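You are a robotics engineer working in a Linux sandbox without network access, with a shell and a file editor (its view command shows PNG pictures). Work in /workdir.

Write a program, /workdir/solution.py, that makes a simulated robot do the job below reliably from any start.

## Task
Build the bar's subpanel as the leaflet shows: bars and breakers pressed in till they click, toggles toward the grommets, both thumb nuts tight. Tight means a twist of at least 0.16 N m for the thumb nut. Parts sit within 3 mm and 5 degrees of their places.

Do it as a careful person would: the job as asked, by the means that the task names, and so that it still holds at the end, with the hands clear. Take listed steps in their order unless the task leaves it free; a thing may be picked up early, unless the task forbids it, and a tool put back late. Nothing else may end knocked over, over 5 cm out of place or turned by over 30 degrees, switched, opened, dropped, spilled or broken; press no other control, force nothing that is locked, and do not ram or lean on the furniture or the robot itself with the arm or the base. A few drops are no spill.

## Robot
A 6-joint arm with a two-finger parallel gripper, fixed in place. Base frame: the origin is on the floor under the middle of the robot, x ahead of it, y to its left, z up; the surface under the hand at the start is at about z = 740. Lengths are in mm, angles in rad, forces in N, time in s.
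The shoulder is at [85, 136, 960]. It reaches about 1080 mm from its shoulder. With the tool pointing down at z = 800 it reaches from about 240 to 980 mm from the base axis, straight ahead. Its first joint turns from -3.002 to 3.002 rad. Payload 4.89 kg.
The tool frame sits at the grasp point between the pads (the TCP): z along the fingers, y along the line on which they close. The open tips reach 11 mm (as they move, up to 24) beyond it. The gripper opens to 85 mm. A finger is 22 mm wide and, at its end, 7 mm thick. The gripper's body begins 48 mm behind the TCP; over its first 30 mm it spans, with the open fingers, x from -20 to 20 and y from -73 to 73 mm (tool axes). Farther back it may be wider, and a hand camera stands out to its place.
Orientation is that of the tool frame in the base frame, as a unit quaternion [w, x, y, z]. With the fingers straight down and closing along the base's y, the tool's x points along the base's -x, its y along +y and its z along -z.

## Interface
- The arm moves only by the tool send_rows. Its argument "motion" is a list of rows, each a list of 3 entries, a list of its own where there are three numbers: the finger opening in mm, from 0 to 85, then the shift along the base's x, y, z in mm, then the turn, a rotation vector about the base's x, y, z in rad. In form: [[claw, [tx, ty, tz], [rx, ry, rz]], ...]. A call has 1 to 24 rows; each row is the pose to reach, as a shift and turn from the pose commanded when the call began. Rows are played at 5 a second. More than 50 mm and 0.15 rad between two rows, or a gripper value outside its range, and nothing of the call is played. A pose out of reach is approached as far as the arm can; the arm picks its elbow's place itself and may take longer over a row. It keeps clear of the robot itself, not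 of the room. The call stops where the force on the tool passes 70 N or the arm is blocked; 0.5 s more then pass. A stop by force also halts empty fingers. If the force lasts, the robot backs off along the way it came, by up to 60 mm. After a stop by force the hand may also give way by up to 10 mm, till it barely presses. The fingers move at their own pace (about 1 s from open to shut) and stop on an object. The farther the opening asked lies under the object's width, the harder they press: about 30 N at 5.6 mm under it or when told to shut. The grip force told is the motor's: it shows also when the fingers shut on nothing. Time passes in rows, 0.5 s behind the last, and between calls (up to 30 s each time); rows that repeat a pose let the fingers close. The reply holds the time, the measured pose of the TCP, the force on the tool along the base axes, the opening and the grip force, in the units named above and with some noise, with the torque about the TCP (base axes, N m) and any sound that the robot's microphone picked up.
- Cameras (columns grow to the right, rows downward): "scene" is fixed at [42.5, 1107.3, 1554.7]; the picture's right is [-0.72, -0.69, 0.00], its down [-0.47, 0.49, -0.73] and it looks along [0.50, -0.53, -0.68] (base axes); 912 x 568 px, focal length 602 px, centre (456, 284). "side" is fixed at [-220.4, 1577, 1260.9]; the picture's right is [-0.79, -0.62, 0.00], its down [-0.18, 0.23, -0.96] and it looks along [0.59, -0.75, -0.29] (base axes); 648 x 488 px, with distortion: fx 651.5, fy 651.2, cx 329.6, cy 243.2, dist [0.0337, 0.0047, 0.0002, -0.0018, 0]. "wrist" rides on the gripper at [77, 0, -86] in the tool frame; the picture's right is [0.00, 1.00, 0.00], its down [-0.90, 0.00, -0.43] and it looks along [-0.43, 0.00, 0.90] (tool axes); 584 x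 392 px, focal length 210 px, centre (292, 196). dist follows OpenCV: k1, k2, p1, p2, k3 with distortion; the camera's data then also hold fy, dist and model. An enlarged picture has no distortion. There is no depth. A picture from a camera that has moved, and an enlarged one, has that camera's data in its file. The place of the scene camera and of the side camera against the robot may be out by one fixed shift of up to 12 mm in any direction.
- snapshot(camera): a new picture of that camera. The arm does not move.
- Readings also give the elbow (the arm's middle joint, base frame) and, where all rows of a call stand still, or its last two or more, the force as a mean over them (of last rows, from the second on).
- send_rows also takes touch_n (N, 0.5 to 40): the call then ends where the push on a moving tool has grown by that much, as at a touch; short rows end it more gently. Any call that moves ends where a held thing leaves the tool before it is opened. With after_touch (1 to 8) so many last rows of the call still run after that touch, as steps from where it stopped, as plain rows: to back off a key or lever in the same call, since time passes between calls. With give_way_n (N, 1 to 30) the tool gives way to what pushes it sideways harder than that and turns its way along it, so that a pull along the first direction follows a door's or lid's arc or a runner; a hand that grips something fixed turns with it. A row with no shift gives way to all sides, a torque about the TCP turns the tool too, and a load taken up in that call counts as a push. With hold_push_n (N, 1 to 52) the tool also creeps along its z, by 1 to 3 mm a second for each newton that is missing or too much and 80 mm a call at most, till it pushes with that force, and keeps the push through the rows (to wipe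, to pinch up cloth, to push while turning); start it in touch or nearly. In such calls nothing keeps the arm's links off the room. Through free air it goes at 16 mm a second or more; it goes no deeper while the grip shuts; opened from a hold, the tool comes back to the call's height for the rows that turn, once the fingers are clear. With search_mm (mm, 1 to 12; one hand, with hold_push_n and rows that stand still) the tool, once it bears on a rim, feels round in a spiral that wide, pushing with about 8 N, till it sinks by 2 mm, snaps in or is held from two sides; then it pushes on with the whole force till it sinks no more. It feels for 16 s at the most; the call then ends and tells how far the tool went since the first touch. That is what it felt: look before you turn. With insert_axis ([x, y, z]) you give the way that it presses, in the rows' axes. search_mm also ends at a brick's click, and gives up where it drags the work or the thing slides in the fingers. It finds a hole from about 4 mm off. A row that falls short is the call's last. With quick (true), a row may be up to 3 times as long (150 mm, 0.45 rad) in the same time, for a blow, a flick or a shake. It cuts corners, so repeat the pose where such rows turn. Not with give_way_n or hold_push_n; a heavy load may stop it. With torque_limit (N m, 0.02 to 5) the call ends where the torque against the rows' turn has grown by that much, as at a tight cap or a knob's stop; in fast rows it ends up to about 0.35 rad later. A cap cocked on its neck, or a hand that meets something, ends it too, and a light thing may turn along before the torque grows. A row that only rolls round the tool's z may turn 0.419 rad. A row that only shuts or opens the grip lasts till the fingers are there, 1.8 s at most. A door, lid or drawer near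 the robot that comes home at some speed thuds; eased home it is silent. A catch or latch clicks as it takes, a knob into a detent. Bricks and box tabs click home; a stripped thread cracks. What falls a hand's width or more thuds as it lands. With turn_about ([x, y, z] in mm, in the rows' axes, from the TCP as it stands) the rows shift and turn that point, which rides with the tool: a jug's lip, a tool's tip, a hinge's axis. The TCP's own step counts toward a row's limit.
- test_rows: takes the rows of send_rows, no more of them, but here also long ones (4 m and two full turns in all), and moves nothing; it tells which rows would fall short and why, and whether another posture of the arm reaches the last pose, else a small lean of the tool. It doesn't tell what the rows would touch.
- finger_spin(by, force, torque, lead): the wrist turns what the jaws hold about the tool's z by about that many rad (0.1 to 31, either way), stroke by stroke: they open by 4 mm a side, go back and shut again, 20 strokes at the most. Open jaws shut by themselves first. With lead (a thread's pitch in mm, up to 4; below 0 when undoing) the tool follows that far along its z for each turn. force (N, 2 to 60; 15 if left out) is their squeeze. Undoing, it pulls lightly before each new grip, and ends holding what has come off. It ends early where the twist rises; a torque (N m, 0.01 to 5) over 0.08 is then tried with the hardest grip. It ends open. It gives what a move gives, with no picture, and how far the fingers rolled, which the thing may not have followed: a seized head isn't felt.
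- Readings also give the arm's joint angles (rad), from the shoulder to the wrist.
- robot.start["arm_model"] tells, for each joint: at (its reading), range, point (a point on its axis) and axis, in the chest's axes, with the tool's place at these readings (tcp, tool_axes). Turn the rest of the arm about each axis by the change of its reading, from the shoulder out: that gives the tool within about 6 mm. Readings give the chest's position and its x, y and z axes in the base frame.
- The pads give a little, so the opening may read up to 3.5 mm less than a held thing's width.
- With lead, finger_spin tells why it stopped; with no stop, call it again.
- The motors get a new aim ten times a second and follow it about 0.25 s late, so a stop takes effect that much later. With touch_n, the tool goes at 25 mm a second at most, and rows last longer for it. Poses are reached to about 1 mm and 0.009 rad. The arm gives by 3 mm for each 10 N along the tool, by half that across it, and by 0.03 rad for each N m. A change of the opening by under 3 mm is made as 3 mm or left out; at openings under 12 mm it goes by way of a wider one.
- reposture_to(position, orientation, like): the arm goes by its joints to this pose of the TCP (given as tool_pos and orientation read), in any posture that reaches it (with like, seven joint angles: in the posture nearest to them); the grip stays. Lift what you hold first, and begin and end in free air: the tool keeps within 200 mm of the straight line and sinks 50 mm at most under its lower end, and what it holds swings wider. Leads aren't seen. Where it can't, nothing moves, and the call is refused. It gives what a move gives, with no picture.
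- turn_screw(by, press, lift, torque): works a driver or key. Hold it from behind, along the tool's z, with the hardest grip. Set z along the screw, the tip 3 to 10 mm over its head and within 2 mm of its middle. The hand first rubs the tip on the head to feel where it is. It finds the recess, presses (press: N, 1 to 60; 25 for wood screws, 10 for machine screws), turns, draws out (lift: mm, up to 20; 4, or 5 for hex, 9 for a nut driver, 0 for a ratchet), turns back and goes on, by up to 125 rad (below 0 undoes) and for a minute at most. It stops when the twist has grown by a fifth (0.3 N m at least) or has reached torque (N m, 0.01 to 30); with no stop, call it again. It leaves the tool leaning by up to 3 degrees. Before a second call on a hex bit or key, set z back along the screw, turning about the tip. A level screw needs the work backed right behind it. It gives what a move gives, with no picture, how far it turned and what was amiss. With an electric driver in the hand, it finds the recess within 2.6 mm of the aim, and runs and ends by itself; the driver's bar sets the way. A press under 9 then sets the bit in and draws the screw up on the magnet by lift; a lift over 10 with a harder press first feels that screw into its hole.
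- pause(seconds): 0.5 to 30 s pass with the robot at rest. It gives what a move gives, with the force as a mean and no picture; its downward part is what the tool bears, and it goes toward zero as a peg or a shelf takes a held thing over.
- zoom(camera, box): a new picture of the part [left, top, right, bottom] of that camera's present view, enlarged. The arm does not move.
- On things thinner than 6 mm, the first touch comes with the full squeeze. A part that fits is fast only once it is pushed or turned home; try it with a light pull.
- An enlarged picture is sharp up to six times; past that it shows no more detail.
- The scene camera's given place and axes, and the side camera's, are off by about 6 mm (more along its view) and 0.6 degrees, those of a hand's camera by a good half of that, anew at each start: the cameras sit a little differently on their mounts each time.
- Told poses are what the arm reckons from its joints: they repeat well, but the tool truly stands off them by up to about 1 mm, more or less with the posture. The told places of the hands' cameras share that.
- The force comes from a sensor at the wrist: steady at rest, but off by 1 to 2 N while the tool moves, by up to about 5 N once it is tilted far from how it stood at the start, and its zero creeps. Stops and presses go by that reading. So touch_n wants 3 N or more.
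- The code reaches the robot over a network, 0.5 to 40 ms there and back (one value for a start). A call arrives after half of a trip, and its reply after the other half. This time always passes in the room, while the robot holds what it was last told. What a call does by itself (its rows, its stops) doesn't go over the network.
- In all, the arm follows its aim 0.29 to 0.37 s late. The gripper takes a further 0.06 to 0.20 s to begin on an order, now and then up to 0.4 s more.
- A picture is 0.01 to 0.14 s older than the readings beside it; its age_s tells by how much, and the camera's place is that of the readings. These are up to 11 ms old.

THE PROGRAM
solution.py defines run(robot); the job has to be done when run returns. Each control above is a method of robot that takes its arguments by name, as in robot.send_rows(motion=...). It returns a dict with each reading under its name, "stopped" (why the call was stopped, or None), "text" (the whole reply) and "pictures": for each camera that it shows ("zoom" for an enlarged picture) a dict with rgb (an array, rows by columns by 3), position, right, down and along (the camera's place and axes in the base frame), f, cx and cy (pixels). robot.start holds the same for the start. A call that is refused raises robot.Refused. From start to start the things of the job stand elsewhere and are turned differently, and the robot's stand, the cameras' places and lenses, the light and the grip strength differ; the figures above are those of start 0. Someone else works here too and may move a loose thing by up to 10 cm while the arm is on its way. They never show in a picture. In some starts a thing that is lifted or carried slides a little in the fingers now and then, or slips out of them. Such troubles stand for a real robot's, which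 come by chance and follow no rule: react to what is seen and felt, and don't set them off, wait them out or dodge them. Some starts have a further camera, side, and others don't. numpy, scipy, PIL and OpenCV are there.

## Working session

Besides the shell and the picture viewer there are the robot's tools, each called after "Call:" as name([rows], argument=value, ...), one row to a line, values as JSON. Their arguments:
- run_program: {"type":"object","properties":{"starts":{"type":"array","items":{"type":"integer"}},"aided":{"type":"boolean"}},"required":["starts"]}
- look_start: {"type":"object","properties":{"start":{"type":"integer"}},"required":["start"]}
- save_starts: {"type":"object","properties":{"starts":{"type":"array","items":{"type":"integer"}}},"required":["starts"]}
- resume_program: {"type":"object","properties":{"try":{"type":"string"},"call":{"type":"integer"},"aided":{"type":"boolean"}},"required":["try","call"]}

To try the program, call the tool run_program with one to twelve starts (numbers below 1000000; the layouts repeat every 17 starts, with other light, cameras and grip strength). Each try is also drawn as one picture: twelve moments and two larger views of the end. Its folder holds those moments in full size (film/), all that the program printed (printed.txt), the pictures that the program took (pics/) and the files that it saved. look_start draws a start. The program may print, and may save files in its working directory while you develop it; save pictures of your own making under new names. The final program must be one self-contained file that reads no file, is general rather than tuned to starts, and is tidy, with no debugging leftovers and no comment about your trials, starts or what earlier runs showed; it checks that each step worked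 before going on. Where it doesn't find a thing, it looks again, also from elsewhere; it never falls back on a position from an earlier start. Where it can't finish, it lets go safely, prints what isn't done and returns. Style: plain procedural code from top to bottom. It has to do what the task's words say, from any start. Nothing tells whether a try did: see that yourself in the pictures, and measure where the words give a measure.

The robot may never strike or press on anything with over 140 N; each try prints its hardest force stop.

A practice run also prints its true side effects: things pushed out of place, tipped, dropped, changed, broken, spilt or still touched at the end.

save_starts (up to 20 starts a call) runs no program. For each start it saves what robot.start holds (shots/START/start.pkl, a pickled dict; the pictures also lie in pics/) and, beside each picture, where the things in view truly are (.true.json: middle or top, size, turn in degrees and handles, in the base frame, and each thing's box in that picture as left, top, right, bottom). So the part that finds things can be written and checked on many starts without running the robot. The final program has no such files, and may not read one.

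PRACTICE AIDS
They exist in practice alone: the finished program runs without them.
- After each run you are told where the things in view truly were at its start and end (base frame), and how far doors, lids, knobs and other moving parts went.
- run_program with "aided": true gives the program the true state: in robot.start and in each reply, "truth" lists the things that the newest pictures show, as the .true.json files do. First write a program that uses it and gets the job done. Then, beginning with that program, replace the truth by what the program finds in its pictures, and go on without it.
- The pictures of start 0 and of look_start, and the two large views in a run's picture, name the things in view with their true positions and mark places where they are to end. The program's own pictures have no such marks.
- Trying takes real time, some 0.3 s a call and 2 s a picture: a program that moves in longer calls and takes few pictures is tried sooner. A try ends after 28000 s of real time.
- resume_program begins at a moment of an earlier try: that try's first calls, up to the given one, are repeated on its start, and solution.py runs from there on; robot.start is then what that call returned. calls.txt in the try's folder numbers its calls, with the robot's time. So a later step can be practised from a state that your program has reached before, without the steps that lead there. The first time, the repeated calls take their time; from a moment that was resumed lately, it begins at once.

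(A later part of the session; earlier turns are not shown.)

```bash
cd /workdir && ls && cat build.sh && wc -l src/*.py && cat src/0_head.py src/a_geom.py src/b_shapes.py
```

```text
build.sh
pics
runs
shots
solution.py
src
start0
w
#!/bin/bash
# joins the pieces; optional extra files (development only) are appended
cd /workdir
python3 - "$@" <<'PY'
import glob,sys
parts=[open(f).read().strip('\n') for f in sorted(glob.glob('src/*.py'))+sys.argv[1:]]
open('solution.py','w').write('\n\n\n'.join(parts)+'\n')
PY
   20 src/0_head.py
   46 src/a_geom.py
  127 src/b_shapes.py
  120 src/c_edges.py
   72 src/d_boxes.py
  236 src/e_search.py
  152 src/f_arm.py
  119 src/g_travel.py
   75 src/h_survey.py
  967 total
"""Builds the bar's subpanel: bars, breakers, grommets, cover and thumb nuts, in the leaflet's order.

Every thing is a small model of blocks and rods that is fitted to the hand camera's pictures.
Parts that lie on their side are first stood up on a free spot of the bench. Each part is then
taken from above, measured in the hand, put in its place and checked there.
Lengths are in mm, forces in N; a pose is a 4 x 4 matrix in the robot's base frame.
"""
from types import SimpleNamespace

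import cv2
import numpy as np
from scipy import ndimage
from scipy.spatial.transform import Rotation

S = SimpleNamespace()
UP = np.array([0.0, 0.0, 1.0])


class Trouble(Exception):
    """A step did not work out as planned."""
# ---------------------------------------------------------------- frames


def rot(axis, degrees):
    return Rotation.from_euler(axis, degrees, degrees=True).as_matrix()


def frame(R=None, p=(0, 0, 0)):
    T = np.eye(4)
    if R is not None:
        T[:3, :3] = R
    T[:3, 3] = p
    return T


def inv(T):
    return frame(T[:3, :3].T, -T[:3, :3].T @ T[:3, 3])


def apply(T, points):
    return np.asarray(points, float) @ T[:3, :3].T + T[:3, 3]


def shifted(T, by):
    return frame(T[:3, :3], T[:3, 3] + by)


def nudged(T, step):
    """T moved in its own axes by a shift and a rotation vector."""
    return T @ frame(Rotation.from_rotvec(step[3:]).as_matrix(), step[:3])


def turn_of(R):
    return Rotation.from_matrix(R[:3, :3]).as_rotvec()


def angle_between(A, B):
    return np.degrees(np.linalg.norm(turn_of(A[:3, :3].T @ B[:3, :3])))


def unit(v):
    return v / (np.linalg.norm(v, axis=-1, keepdims=True) + 1e-12)


def heading(v):
    return np.degrees(np.arctan2(v[1], v[0]))
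# ---------------------------------------------------------------- the things of the job

NOTHING, BLACK, GREY, RED, BLUE, YELLOW, WHITE, ORANGE, BRASS, SILVER, COPPER, DIM = range(12)
BRIGHTNESS = np.array([0.85, 0.2, 0.6, 0.5, 0.45, 0.75, 0.95, 0.5, 0.8, 0.9, 0.75, 0.35])


def block(x, y, z, paint):
    """A row of centre, half sizes, round axis (-1 for none) and paint. A single number spans -n to n."""
    spans = np.array([(-s, s) if np.isscalar(s) else s for s in (x, y, z)], float)
    return [*spans.mean(1), *np.abs(spans[:, 1] - spans[:, 0]) / 2, -1, paint]


def rod(centre, radius, half_length, axis, paint):
    return [*centre, *np.where(np.arange(3) == axis, half_length, radius), axis, paint]


def enclosure_solids():
    """x runs to the right and y to the back, seen from the wall with the grommet notches."""
    solids = [block(115, (77.1, 80), (0, 55), GREY), block(113, 78, (0, 3), DIM),
              block(37.7, (-80, -77.1), (0, 55), GREY), block(115, (-80, -77.1), (0, 29), GREY),
              block(91.5, 38, (0, 10.7), BLACK), block(88.2, (9.8, 30.2), (0, 11.6), COPPER)]
    for s in (-1, 1):
        solids += [block((s * 112.1, s * 115), 80, (0, 55), GREY),
                   block((s * 62.4, s * 115), (-80, -77.1), (0, 55), GREY),
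                   block((s * 95.2, s * 113), 8.9, (0, 54.8), GREY),
                   block((s * 115, s * 137), 10, (0, 3), GREY),
                   block((s * 20.2, s * 79.9), (52.6, 67.6), (0, 33.1), BLACK),
                   block(91.5, (s * 38, s * 40.5), (0, 18), BLACK),
                   rod((s * 102, 0, 60), 3, 9.6, 2, SILVER)]
        solids += [rod((s * 50 + k * 19, 60.1, 32), 2, 10.4, 2, BLACK) for k in (-1, 1)]
    return solids + [block((k * 25.4 - 1, k * 25.4 + 1), (13.1, 26.9), (0, 22.9), ORANGE) for k in range(-3, 4)]


def breaker_solids(half, toggle, cap):
    """The toggle is toward -y, the slot for the stab under +y."""
    return [block(half, 35.85, (0, 42.3), BLACK), block(half - 0.1, 21.7, (41, 58.2), cap),
            block(toggle, (-16.7, -9.3), (57, 68.2), BLACK),
            rod((0, -28, 7.6), 2.2, half + 0.1, 0, SILVER), rod((0, 28, 33.7), 2.2, half + 0.1, 0, SILVER)]


def bar_solids(metal):
    return ([block(26.8, 6.6, (0, 14.2), metal)]
            + [rod((k * 9, 0, 6.5), 2.1, 6.65, 1, BLACK) for k in (-1, 0, 1)]
            + [rod((k * 9, 0, 13), 3.4, 3.6, 2, metal) for k in (-1, 0, 1)]
            + [rod((k * 19, 0, 7.1), 2.5, 7.15, 2, BLACK) for k in (-1, 1)])


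def grommet_solids():
    return [block(15.6, (2.3, 7.9), (0, 29), ORANGE), block(15.6, (-7.9, -2.3), (0, 29), ORANGE),
            block(11.2, 2.4, (3.4, 29), ORANGE), rod((0, 0, 15.3), 8, 7.95, 1, BLACK)]


def nut_solids():
    return [rod((0, 0, 11), 8.9, 11, 2, BRASS), rod((0, 0, 27.5), 12, 5.5, 2, BRASS),
            rod((0, 0, 16.5), 3.2, 16.55, 2, BLACK)]


def cover_solids():
    solids = []
    for s in (-1, 1):
        solids += [block(21.2, (s * 50.6, s * 57.4), (2, 20.5), BLACK), block(114.8, (s * 23.2, s * 79.9), (0, 3), GREY),
                   block((s * 89.7, s * 114.8), 23.2, (0, 3), GREY), rod((s * 102, 0, 1.5), 3.8, 1.55, 2, BLACK)]
    return solids


def leaflet_solids():
    """The board, y up its face, with the drawings that stand out on it."""
    return [block(210, (0, 297), (-2, 0), WHITE), block((88, 178), (16, 76), (-1, 0.1), DIM),
            block((-178, -102), (204, 250), (-1, 0.1), BLACK), block((-42, 34), (24, 76), (-1, 0.1), DIM)]


def resting(solids, R):
    """The pose in which the solids, turned by R, rest on the level z = 0 with their middle over the origin."""
    solids = np.array(solids, float)
    down = np.abs(R[2]) * solids[:, 3:6]
    drop = down.sum(1)
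    for m in np.flatnonzero(solids[:, 6] >= 0):
        along = down[m, int(solids[m, 6])]
        drop[m] = along + np.sqrt(max(0, (down[m] ** 2).sum() - along ** 2))
    middle = R @ ((solids[:, :3] - solids[:, 3:6]).min(0) + (solids[:, :3] + solids[:, 3:6]).max(0)) / 2
    return frame(R, [-middle[0], -middle[1], -(solids[:, :3] @ R[2] - drop).min()])


def kind_of(solids, mark, usual, unusual=(), turns=360):
    """A kind of thing: its solids, the ways in which it can rest, and the mark that gives it away:
    a paint (NOTHING for a row of dark dots), the paint around it, the mark's height and its width."""
    solids = np.array(solids, float)
    low, high = (solids[:, :3] - solids[:, 3:6]).min(0), (solids[:, :3] + solids[:, 3:6]).max(0)
    return dict(solids=solids, mark=mark, middle=(low + high) / 2, radius=np.linalg.norm(high - low) / 2, turns=turns,
                usual=[resting(solids, R) for R in usual], unusual=[resting(solids, R) for R in unusual], looks={})


def breaker_kind(half, toggle, cap):
    return kind_of(breaker_solids(half, toggle, cap), (BLACK, BLACK, 45, 35) if cap == WHITE else (cap, BLACK, 25, 18),
                   [rot("y", 90), rot("y", -90), np.eye(3)], [rot("x", 90), rot("x", -90)])


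def bar_kind(metal):
    return kind_of(bar_solids(metal), (BRASS, BRASS, 10, 14) if metal == BRASS else (NOTHING, SILVER, 13, 24),
                   [rot("x", 90), np.eye(3)], [rot("x", 180), rot("y", 90)])


KINDS = {
    "enclosure": kind_of(enclosure_solids(), (COPPER, BLACK, 12, 25), [np.eye(3)]),
    "leaflet": kind_of(leaflet_solids(), None, [rot("x", 63)]),
    "neutral bar": bar_kind(SILVER),
    "ground bar": bar_kind(BRASS),
    "main breaker": breaker_kind(24.8, 19, WHITE),
    "red breaker": breaker_kind(12, 5.5, RED),
    "blue breaker": breaker_kind(12, 5.5, BLUE),
    "yellow breaker": breaker_kind(12, 5.5, YELLOW),
    "grommet": kind_of(grommet_solids(), (ORANGE, ORANGE, 20, 14), [np.eye(3), rot("x", 90)], [rot("y", 90), rot("x", 180)]),
    "cover": kind_of(cover_solids(), (YELLOW, GREY, 15, 14), [np.eye(3)], turns=180),
    "thumb nut": kind_of(nut_solids(), (BRASS, BRASS, 15, 16), [rot("x", 82.2), np.eye(3)], [rot("x", 180)]),
}
KINDS["cover"]["usual"][0][2, 3] += 12  # it lies on a wooden rest

# The leaflet's steps: each part with its place in the enclosure.
STEPS = [
    ("neutral bar", (-50, 60.1, 33.1)), ("ground bar", (50, 60.1, 33.1)),
    ("main breaker", (-63.5, 0, 11.6)),
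    ("red breaker", (-25.4, 0, 11.6)), ("blue breaker", (0, 0, 11.6)), ("yellow breaker", (25.4, 0, 11.6)),
    ("blue breaker", (50.8, 0, 11.6)), ("red breaker", (76.2, 0, 11.6)),
    ("grommet", (-50, -78.55, 25.6)), ("grommet", (50, -78.55, 25.6)),
    ("cover", (0, 0, 55)),
    ("thumb nut", (-102, 0, 58)), ("thumb nut", (102, 0, 58)),
]
```

```bash
cd /workdir && cat src/c_edges.py src/d_boxes.py src/e_search.py
```

```text
# ---------------------------------------------------------------- fitting shapes to pictures


def cast(solids, eye, rays):
    """The first hit of each ray: its distance, the solid's number (-1 for none) and the normal."""
    origin = eye - solids[:, :3]
    half, round_axis = solids[:, 3:6], solids[:, 6].astype(int)
    rays = np.where(np.abs(rays) < 1e-9, 1e-9, rays)
    mid, span = -origin / rays[:, None], half / np.abs(rays[:, None])
    near, far = mid - span, mid + span
    for m in np.flatnonzero(round_axis >= 0):
        cross = [k for k in range(3) if k != round_axis[m]]
        o, d = origin[m, cross], rays[:, cross]
        a, b = (d * d).sum(1), d @ o
        disc = b * b - a * (o @ o - half[m, cross[0]] ** 2)
        root = np.sqrt(np.maximum(disc, 0))
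        near[:, m, cross] = np.where(disc > 0, (-b - root) / a, 1e9)[:, None]
        far[:, m, cross] = ((-b + root) / a)[:, None]
    enter = near.max(2)
    enter[(enter > far.min(2)) | (enter < 0)] = 1e9
    which = enter.argmin(1)
    rows = np.arange(len(rays))
    depth, face = enter[rows, which], near[rows, which].argmax(1)
    normal = np.zeros_like(rays)
    normal[rows, face] = -np.sign(rays[rows, face])
    curved = (round_axis[which] >= 0) & (face != round_axis[which]) & (depth < 1e9)
    radial = origin[which[curved]] + rays[curved] * depth[curved, None]
    radial[np.arange(len(radial)), round_axis[which[curved]]] = 0
    normal[curved] = unit(radial)
    return depth, np.where(depth < 1e9, which, -1), normal


def outline(solids, eye, step):
    """Points along the solids' edges and round sides, with their directions and solids."""
    points, tangents, owners = [], [], []
    axes = np.eye(3)
    for m, solid in enumerate(solids):
        centre, half, round_axis = solid[:3], solid[3:6], int(solid[6])
        local = eye - centre
        for k in range(3) if round_axis < 0 else [round_axis]:
            i, j = (k + 1) % 3, (k + 2) % 3
            if round_axis < 0:
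                offsets = [a * half[i] * axes[i] + b * half[j] * axes[j] for a in (-1, 1) for b in (-1, 1)
                           if a * local[i] > half[i] or b * local[j] > half[j]]
            else:
                toward = np.arctan2(local[j], local[i])
                spread = np.arccos(min(1, half[i] / (np.hypot(local[i], local[j]) + 1e-9)))
                offsets = [half[i] * (np.cos(a) * axes[i] + np.sin(a) * axes[j])
                           for a in (toward - spread, toward + spread)]
                a = np.linspace(0, 2 * np.pi, max(8, int(6.3 * half[i] / step)), endpoint=False)[:, None] + 0.2
                for end in (-1, 1) if half[k] > 0.3 else (np.sign(local[k]),):
                    points.append(centre + end * half[k] * axes[k] + half[i] * (np.cos(a) * axes[i] + np.sin(a) * axes[j]))
                    tangents.append(np.cos(a) * axes[j] - np.sin(a) * axes[i])
                    owners += [m] * len(a)
            if half[k] < 2.1:
                continue
            count = max(1, int(2 * (half[k] - 1) / step))
            run = ((np.arange(count) + 0.5) / count * 2 - 1)[:, None] * (half[k] - 1) * axes[k]
            for offset in offsets:
                points.append(centre + offset + run)
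                tangents.append(np.tile(axes[k], (count, 1)))
                owners += [m] * count
    return np.vstack(points), np.vstack(tangents), np.array(owners)


def seen_edges(solids, eye, up, step):
    """The edge points that show from eye, with the step in brightness expected across each."""
    points, tangents, owners = outline(solids, eye, step)
    reach = np.linalg.norm(points - eye, axis=1)
    across = unit(np.cross(points - eye, tangents))
    sides = [cast(solids, eye, unit(points + s * 0.35 * across - eye)) for s in (-1, 1)]
    (d0, m0, n0), (d1, m1, n1) = sides
    paint = [np.where(m < 0, NOTHING, solids[m, 7]).astype(int) for m in (m0, m1)]
    differs = (paint[0] != paint[1]) | ((n0 * n1).sum(1) < 0.7) | (np.abs(d0 - d1) > 4)
    keep = differs & (np.minimum(d0, d1) > reach - np.where(solids[owners, 6] < 0, 2.5, 4)) & ((m0 == owners) | (m1 == owners))
    shade = [BRIGHTNESS[p] * np.where(p == NOTHING, 1, 0.6 + 0.4 * (n @ up)) for p, n in zip(paint, (n0, n1))]
    return points[keep], tangents[keep], owners[keep], (shade[1] - shade[0])[keep], (np.maximum(d0, d1) > 1e8)[keep]


def project(view, points):
    local = apply(inv(view["pose"]), points)
    return local[..., :2] / np.maximum(local[..., 2:], 1e-3) * view["f"] + view["centre"]


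def sample(image, pixels):
    flat = pixels.reshape(-1, pixels.shape[-2], 2).astype(np.float32)
    values = cv2.remap(image, flat, None, cv2.INTER_LINEAR, borderMode=cv2.BORDER_REPLICATE)
    return values.reshape(pixels.shape[:-1] + image.shape[2:])


def in_picture(view, pixels, margin=3):
    height, width = view["tone"].shape[:2]
    return ((pixels > margin) & (pixels < [width - 1 - margin, height - 1 - margin])).all(-1)


def match_edges(view, points, tangents, contrast, window):
    """Looks across each edge point, window mm to either side, for the picture's edge.

    Gives the edge's pixel, its normal, its strength and the pixels per mm there.
    """
    pixels = project(view, points)
    along = unit(project(view, points + 0.5 * tangents) - pixels)
    normal = np.stack([-along[:, 1], along[:, 0]], 1)
    scale = view["f"] / np.maximum(apply(inv(view["pose"]), points)[:, 2], 1)
    count = int(np.clip(2 * window * np.median(scale), 4, 90))
    steps = np.arange(-count - 2, count + 3) * 0.5
    line = pixels[:, None] + steps[:, None] * normal[:, None]
    profile = sum(sample(view["tone"], line + s * along[:, None]) for s in (-1.5, 0, 1.5)) / 3
    slope = profile[:, 2:] - profile[:, :-2]
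    grey = slope.mean(2)
    strength = np.sqrt(grey ** 2 + 2 * ((slope - grey[..., None]) ** 2).mean(2))
    against = (np.abs(contrast) > 0.15)[:, None] & (grey * contrast[:, None] < 0)
    strength = strength * np.where(against, 0.3, 1)
    inner = strength[:, 1:-1]
    peaks = np.where((inner >= strength[:, :-2]) & (inner >= strength[:, 2:]), inner, 0)
    best = (np.sqrt(peaks) * np.exp(-0.6 * (steps[2:-2] / steps[-3]) ** 2)).argmax(1)
    rows = np.arange(len(points))
    a, b, c = (strength[rows, best + k] for k in range(3))
    offset = steps[2:-2][best] + 0.25 * np.clip((a - c) / np.minimum(a - 2 * b + c, -1e-6), -1, 1)
    return pixels + offset[:, None] * normal, normal, peaks[rows, best] * in_picture(view, pixels), scale
# ---------------------------------------------------------------- room taken by things and by the hand


def boxes_of(solids, T, grow=0.0):
    """Rows of centre, half sizes and the nine entries of the axes, for solids at pose T."""
    solids = np.asarray(solids, float)
    return np.hstack([apply(T, solids[:, :3]), solids[:, 3:6] + grow, np.tile(T[:3, :3].ravel(), (len(solids), 1))])


def tip_reach(gap):
    """How far the finger tips stand beyond the TCP at this opening."""
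    return np.sqrt(57.5 ** 2 - (gap / 2 - 5.7) ** 2) - 33.3


def hand_boxes(gap):
    """The gripper in tool axes; the first two boxes are the pads."""
    tip, inner = tip_reach(gap), gap / 2
    boxes = [boxes_of([block(11, (s * inner, s * (inner + 7.5)), (tip - 37.5, tip), BLACK) for s in (-1, 1)], frame())]
    swing = np.arctan2(tip + 33.3, inner - 5.7) - np.radians(57.4)
    crank = np.array([30.6 + 31.8 * np.cos(swing), -83.5 + 31.8 * np.sin(swing)])
    joint, heel = np.array([inner + 7.5, tip - 44.5]), np.array([inner + 25.5, tip - 51])
    links = [((13.2, -77.5), joint, 19.5, 5), (crank, heel, 13.5, 6), ((30.6, -83.5), crank, 9, 7),
             (joint, heel, 9, 6), (joint + (4, 0), (inner + 7.5, tip - 19), 7.5, 3.5)]
    for s in (-1, 1):
        for a, b, width, thick in links:
            a, b = np.array([0, s * a[0], a[1]]), np.array([0, s * b[0], b[1]])
            T = frame(rot("x", heading((b - a)[1:])), (a + b) / 2)
            boxes.append(boxes_of([block(width, np.linalg.norm(b - a) / 2 + thick, thick, BLACK)], T))
    boxes.append(boxes_of([block(20, 22, (-80, -48), BLACK), block(31, 38, (-110, -66), BLACK),
                           block((-60, -30), 19, (-120, -72), BLACK), block((30, 80), 10, (-124, -100), BLACK)], frame()))
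    boxes.append(boxes_of([block(21, 21, (-26, -1), BLACK)], frame(rot("y", -25.5), (77, 0, -86))))
    return np.vstack(boxes)


def placed(boxes, poses):
    """The boxes carried along to each of the poses."""
    R = poses[..., None, :3, :3]
    centres = (R @ boxes[:, :3, None])[..., 0] + poses[..., None, :3, 3]
    axes = (R @ boxes[:, 6:].reshape(-1, 3, 3)).reshape(centres.shape[:-1] + (9,))
    return np.concatenate([centres, np.broadcast_to(boxes[:, 3:6], centres.shape), axes], -1)


def in_box_axes(points, boxes):
    axes = boxes[:, 6:].reshape(-1, 3, 3)
    local = points @ axes.transpose(1, 0, 2).reshape(3, -1)
    return local.reshape(points.shape[:-1] + (len(boxes), 3)) - np.einsum("mi,mij->mj", boxes[:, :3], axes)


def point_gaps(points, boxes):
    """Distance from each point to each box, below zero inside it."""
    outside = np.abs(in_box_axes(points, boxes)) - boxes[:, 3:6]
    return np.sqrt((np.maximum(outside, 0) ** 2).sum(-1)) + np.minimum(outside.max(-1), 0)


def box_gaps(first, second):
    """The widest gap that any separating plane leaves between the boxes of each pair."""
    A, B = (b[:, 6:].reshape(-1, 3, 3).transpose(0, 2, 1) for b in (first, second))
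    crossed = np.cross(A[:, :, None], B[:, None]).reshape(-1, 9, 3)
    axes = unit(np.concatenate([A, B, np.where((np.abs(crossed) < 1e-3).all(-1, keepdims=True), A[:, :1], crossed)], 1))
    spread = sum(np.abs(axes @ M.transpose(0, 2, 1)) @ b[:, 3:6, None] for M, b in ((A, first), (B, second)))
    return (np.abs(axes @ (second[:, :3] - first[:, :3])[:, :, None]) - spread).max((1, 2))


def hidden(view, points, boxes):
    """Whether one of the boxes, or the hand, is between the camera and each point."""
    boxes = np.vstack([boxes, view["hand"]])
    eye = in_box_axes(view["pose"][:3, 3], boxes)
    rays = in_box_axes(points, boxes) - eye
    rays = np.where(np.abs(rays) < 1e-9, 1e-9, rays)
    mid, span = -eye / rays, boxes[:, 3:6] / np.abs(rays)
    enter = (mid - span).max(-1)
    return ((enter < (mid + span).min(-1)) & (enter > 0) & (enter < 0.995)).any(-1)
NO_BOXES = np.zeros((0, 15))


def edge_terms(view, kind, T, window, blockers):
    """The kind's visible edge points at pose T, each with the edge that the picture has next to it."""
    eye = apply(inv(T), view["pose"][:3, 3])
    points, tangents, _, contrast, _ = seen_edges(kind["solids"], eye, T[2, :3], np.clip(kind["radius"] / 22, 1.2, 5))
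    world = apply(T, points)
    keep = in_picture(view, project(view, world))
    keep[keep] = ~hidden(view, world[keep], blockers)
    if keep.sum() < 6:
        return None
    found = match_edges(view, world[keep], tangents[keep] @ T[:3, :3].T, contrast[keep], window)
    return (points[keep], *found, keep.mean())


def edge_errors(view, T, terms):
    points, pixels, normal, _, scale, _ = terms
    return ((project(view, apply(T, points)) - pixels) * normal).sum(1) / scale


def edge_weights(terms, errors, window):
    return np.minimum(terms[3] / 0.04, 1) / (1 + (errors / (0.3 * window)) ** 2) ** 2


def fit(views, name, T, windows, freedom, blockers=NO_BOXES, axes=np.eye(3)):
    """Moves the pose T till the kind's edges lie on those in the views.

    freedom tells how far T may be out along (mm) and about (degrees) the given axes.
    Gives the pose, the share of the visible edges that were found, and the share that is visible.
    """
    kind = KINDS[name]
    pivot = frame(axes, apply(T, kind["middle"]))
    in_pivot = inv(pivot) @ T
    prior = np.diag(1 / (np.array(freedom, float) * np.repeat([1, np.pi / 180], 3) + 1e-6) ** 2)
    state, quality, visible = np.zeros(6), 0.0, 0.0
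    for window in windows:
        T = nudged(pivot, state) @ in_pivot
        seen = [(v, terms) for v in views for terms in [edge_terms(v, kind, T, window, blockers)] if terms]
        if not seen:
            return T, 0.0, 0.0
        trials = [nudged(pivot, state + d) @ in_pivot for d in np.vstack([np.zeros(6), 1e-4 * np.eye(6)])]
        errors, *moved = [np.concatenate([edge_errors(v, P, terms) for v, terms in seen]) for P in trials]
        J = (np.array(moved) - errors).T / 1e-4
        terms = [np.concatenate([t[k] for _, t in seen]) for k in range(5)]
        step = np.zeros(6)
        for _ in range(6):
            weights = edge_weights(terms, errors + J @ step, window) / max(0.7, window) ** 2
            step = -np.linalg.solve(J.T @ (J * weights[:, None]) + prior, J.T @ (weights * errors) + prior @ state)
        state = state + step
        near = np.abs(errors + J @ step) < 0.45 + 0.5 / terms[4]
        quality, visible = np.mean(near * np.minimum(terms[3] / 0.03, 1)), max(t[5] for _, t in seen)
    return nudged(pivot, state) @ in_pivot, quality, visible


# ---------------------------------------------------------------- finding things in pictures


def ramp(values, zero, one):
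    return np.clip((values - zero) / (one - zero), 0, 1)


def paint_maps(view):
    """For each paint, how well each pixel suits it; the bright bench top serves as white."""
    if "paints" not in view:
        rgb = cv2.GaussianBlur(view["rgb"].astype(np.float32), (0, 0), 0.7)
        small = rgb[::4, ::4].reshape(-1, 3)
        pale = small[small.min(1) >= np.percentile(small.min(1), 85)]
        hue, saturation, value = cv2.split(cv2.cvtColor(rgb / np.median(pale, 0).astype(np.float32), cv2.COLOR_RGB2HSV))
        vivid = ramp(saturation, 0.3, 0.5) * ramp(value * saturation, 0.08, 0.16)

        def tint(centre, width):
            return vivid * ramp(np.abs((hue - centre + 180) % 360 - 180), width + 8, width)

        maps = np.zeros((12,) + hue.shape, np.float32)
        maps[BLACK] = (1 - vivid) * ramp(value, 0.58, 0.38)
        maps[DIM] = (1 - vivid) * ramp(value, 0.8, 0.6)
        maps[GREY] = (1 - vivid) * ramp(value, 0.15, 0.35) * ramp(value, 1.0, 0.85)
        maps[WHITE] = (1 - vivid) * ramp(value, 0.4, 0.7)
        maps[SILVER] = (1 - vivid) * ramp(value, 0.25, 0.45)
        maps[RED], maps[ORANGE], maps[YELLOW] = tint(356, 9), tint(21, 9), tint(50, 9)
        maps[BLUE] = tint(218, 12) * ramp(saturation, 0.45, 0.6)
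        maps[BRASS] = np.maximum(tint(47, 12), 0.5 * ramp(value, 1.02, 1.12))
        maps[COPPER] = np.maximum(tint(28, 20), ramp(value, 0.9, 1.05))
        view["paints"] = maps
    return view["paints"]


def feature_maps(view, shrink):
    """The paint maps and six maps of edges by direction, at 1 / shrink of the picture's size."""
    if shrink not in view:
        def reduced(image):
            return cv2.resize(image, None, fx=1 / shrink, fy=1 / shrink, interpolation=cv2.INTER_AREA)

        tone = reduced(view["tone"])
        gx, gy = (cv2.Sobel(tone, cv2.CV_32F, k, 1 - k, scale=0.25) for k in (1, 0))
        edges = []
        for a in np.radians(np.arange(0, 180, 30)):
            across = np.abs(gx * np.cos(a) + gy * np.sin(a)).max(2)
            along = np.abs(gy * np.cos(a) - gx * np.sin(a)).max(2)
            edge = np.maximum(across - along, 0).astype(np.float32)
            edges.append(cv2.GaussianBlur(edge / (edge + 0.05), (0, 0), 0.7))
        view[shrink] = np.stack([reduced(m) for m in paint_maps(view)] + edges)
    return view[shrink]


def appearance(kind, eye):
    """Sample points on the kind as seen from about eye: points, tangents, paints (0 on edges),
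    groups (the paint, or 12 for points around it that should not have it) and each group's share in the score."""
    offset = eye - kind["middle"]
    key = (*np.round(unit(offset) * 5).astype(int), int(round(2 * np.log2(np.linalg.norm(offset)))))
    if key not in kind["looks"]:
        solids, radius = kind["solids"], kind["radius"]
        toward = unit(np.array(key[:3]) + [0.011, 0.007, 0.003])
        eye = kind["middle"] + toward * 2 ** (key[3] / 2)
        edges, tangents, owners, _, outer = seen_edges(solids, eye, toward, radius / 7)
        edges, tangents, owners, outer = (a[::1 + len(edges) // 130] for a in (edges, tangents, owners, outer))
        across = unit(np.cross(toward, [0.6, 0.8, 0]))
        grid = np.stack(np.meshgrid(*[np.linspace(-radius, radius, 36)] * 2), -1).reshape(-1, 2)
        rays = unit(kind["middle"] + grid @ [across, np.cross(toward, across)] - eye)
        depth, which, _ = cast(solids, eye, rays)
        paints = np.where(which < 0, NOTHING, solids[which, 7]).astype(int)
        groups = [(edges, tangents, np.zeros(len(edges), int), np.zeros(len(edges), int))]
        for paint in np.unique(paints[paints > 0]):
            chosen = np.flatnonzero(paints == paint)
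            chosen = chosen[np.linspace(0, len(chosen) - 1, min(len(chosen), 24)).astype(int)]
            groups.append((eye + rays[chosen] * depth[chosen, None], rays[chosen], paints[chosen], paints[chosen]))
        shares = np.sqrt(np.bincount(paints, minlength=12))
        shares[0] = 0
        shares = 0.5 * shares / shares.sum()
        shares[0] = 0.5
        outer &= ~np.isin(solids[owners, 7], (WHITE, SILVER))
        side = unit(np.cross(edges - eye, tangents))[outer]
        inward = cast(solids, eye, unit(edges[outer] + 0.5 * side - eye))[1] >= 0
        around = edges[outer] + np.where(inward, -1, 1)[:, None] * side * (1.5 + radius / 15)
        groups.append((around, side, solids[owners[outer], 7].astype(int), np.full(len(around), 12)))
        kind["looks"][key] = [np.concatenate(column) for column in zip(*groups)] + [shares]
    return kind["looks"][key]


def likeness(view, name, poses, shifts, step, blockers=NO_BOXES):
    """How well the kind suits the picture at each pose, moved by each of the shifts (about step apart)."""
    kind = KINDS[name]
    middle = apply(poses[0], kind["middle"])
    scale = view["f"] / max(30, apply(inv(view["pose"]), middle)[2])
    shrink = float(np.clip(2 ** (np.round(2 * np.log2(scale * step * 0.6)) / 2), 1, 16))
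    maps = feature_maps(view, shrink)
    height, width = maps.shape[1:]
    slide = np.rint((project(view, middle + shifts) - project(view, middle)) / shrink).astype(np.int32)
    scores = np.zeros((len(poses), len(shifts)))
    for k, T in enumerate(poses):
        points, tangents, paints, groups, shares = appearance(kind, apply(inv(T), view["pose"][:3, 3]))
        world = apply(T, points)
        pixels = project(view, world)
        along = project(view, world + tangents @ T[:3, :3].T) - pixels
        layer = np.where(paints > 0, paints, 12 + np.rint(np.arctan2(along[:, 0], -along[:, 1]) / np.pi * 6).astype(int) % 6)
        shown = in_picture(view, pixels, 0)
        if len(blockers):
            shown &= ~hidden(view, world, blockers)
        at = np.rint((pixels[shown] + 0.5) / shrink - 0.5).astype(np.int32)
        u, v = (np.clip(at[:, None, i] + slide[:, i], 0, size - 1) for i, size in enumerate((width, height)))
        member = (groups[shown] == np.arange(13)[:, None]).astype(np.float32)
        unseen = 0.1 * np.bincount(groups, minlength=13)[:, None] + 0.01
        means = (member @ maps[layer[shown, None], v, u] + 0.15 * unseen) / (member.sum(1, keepdims=True) + unseen)
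        scores[k] = np.exp(shares @ np.log(means[:12] + 0.03)) * (1 - 0.5 * means[12])
    return scores


def on_level(view, pixels, z):
    rays = np.concatenate([(pixels - view["centre"]) / view["f"], np.ones(pixels.shape[:-1] + (1,))], -1) @ view["pose"][:3, :3].T
    return view["pose"][:3, 3] + rays * (z - view["pose"][2, 3]) / np.minimum(rays[..., 2:], -0.05)


def square(reach, step):
    line = np.arange(-round(reach / step), round(reach / step) + 1) * step
    return np.stack(np.meshgrid(line, line, [0.0]), -1).reshape(-1, 3)


def search(views, name, spot, reach, rests, step=None, blockers=NO_BOXES):
    """Tries the kind in each way of resting and at each turn within reach of a spot; gives (score, pose), best first."""
    kind = KINDS[name]
    step = step or np.clip(kind["radius"] / 13, 2, 9)
    shifts = square(reach, step)
    count = int(np.clip(np.radians(kind["turns"]) * kind["radius"] / step / 2, 18, 72))
    found = []
    for rest in rests:
        round_seen = name == "thumb nut" and abs(rest[2, 2]) > 0.99
        poses = [frame(rot("z", a), spot) @ rest for a in np.arange(1 if round_seen else count) * kind["turns"] / count]
        scores = np.mean([likeness(v, name, poses, shifts, step, blockers) for v in views], 0)
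        best = scores.max(1)
        peaks = np.flatnonzero((best >= np.roll(best, 1)) & (best >= np.roll(best, -1)))
        found += [(best[k], shifted(poses[k], shifts[scores[k].argmax()])) for k in peaks[np.argsort(-best[peaks])][:2]]
    return sorted(found, key=lambda f: -f[0])


def likely_spots(view, name, ground, count):
    """The places on a grid of bench points where the picture shows the paints that give the kind away."""
    kind = KINDS[name]
    inner, outer, height, width = kind["mark"]
    step = np.linalg.norm(ground[0, 1] - ground[0, 0])
    pixels = project(view, ground + height * UP)
    shown = in_picture(view, pixels)
    if inner == NOTHING:
        tone = sample(view["tone"], pixels).mean(2)
        ring = [ndimage.shift(tone, 4 / step * np.array([np.cos(a), np.sin(a)]), order=1, mode="nearest")
                for a in np.radians(np.arange(0, 360, 45))]
        core = ramp(np.min(ring, 0) - tone, 0.02, 0.15) * 8
    else:
        core = sample(paint_maps(view)[inner], pixels)
    score = ndimage.uniform_filter(core * shown, int(width / step) | 1)
    score *= ndimage.uniform_filter(sample(paint_maps(view)[outer], pixels), int(1.2 * kind["radius"] / step) | 1) ** 2 + 0.01
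    score = ndimage.gaussian_filter(score, 0.2 * width / step)
    peaks = (score == ndimage.maximum_filter(score, int(kind["radius"] / step) | 1)) & (score > 0.03 * score.max() + 1e-3)
    order = np.argsort(-score[peaks])[:count]
    return list(zip(score[peaks][order], ground[peaks][order]))


def polish(views, name, T, step, blockers):
    """The best pose on a finer grid of shifts and turns around T."""
    kind = KINDS[name]
    middle, shifts = apply(T, kind["middle"]), square(3 * step, step)
    turns = np.arange(-3, 4) * np.degrees(1.3 * step / kind["radius"])
    poses = [frame(rot("z", a), middle) @ shifted(T, -middle) for a in turns]
    scores = np.mean([likeness(v, name, poses, shifts, step, blockers) for v in views], 0)
    k, m = np.unravel_index(scores.argmax(), scores.shape)
    return shifted(poses[k], shifts[m])


def refine(views, name, T, blockers=NO_BOXES, height=1.5):
    """From a rough resting pose to an exact one; gives the pose and how well it suits the views (0 to 1)."""
    step = np.clip(KINDS[name]["radius"] / 30, 1, 2.5)
    T = polish(views, name, T, step, blockers)
    tilt = 4 if name == "thumb nut" else 0.5
    T, edges, visible = fit(views, name, T, [2.5 * step, 1.5 * step, 1.2], (5, 5, height, tilt, tilt, 8), blockers)
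    colours = np.mean([likeness(v, name, [T], np.zeros((1, 3)), step, blockers) for v in views])
    return T, np.sqrt(edges * colours) * min(1, visible / 0.5)
```

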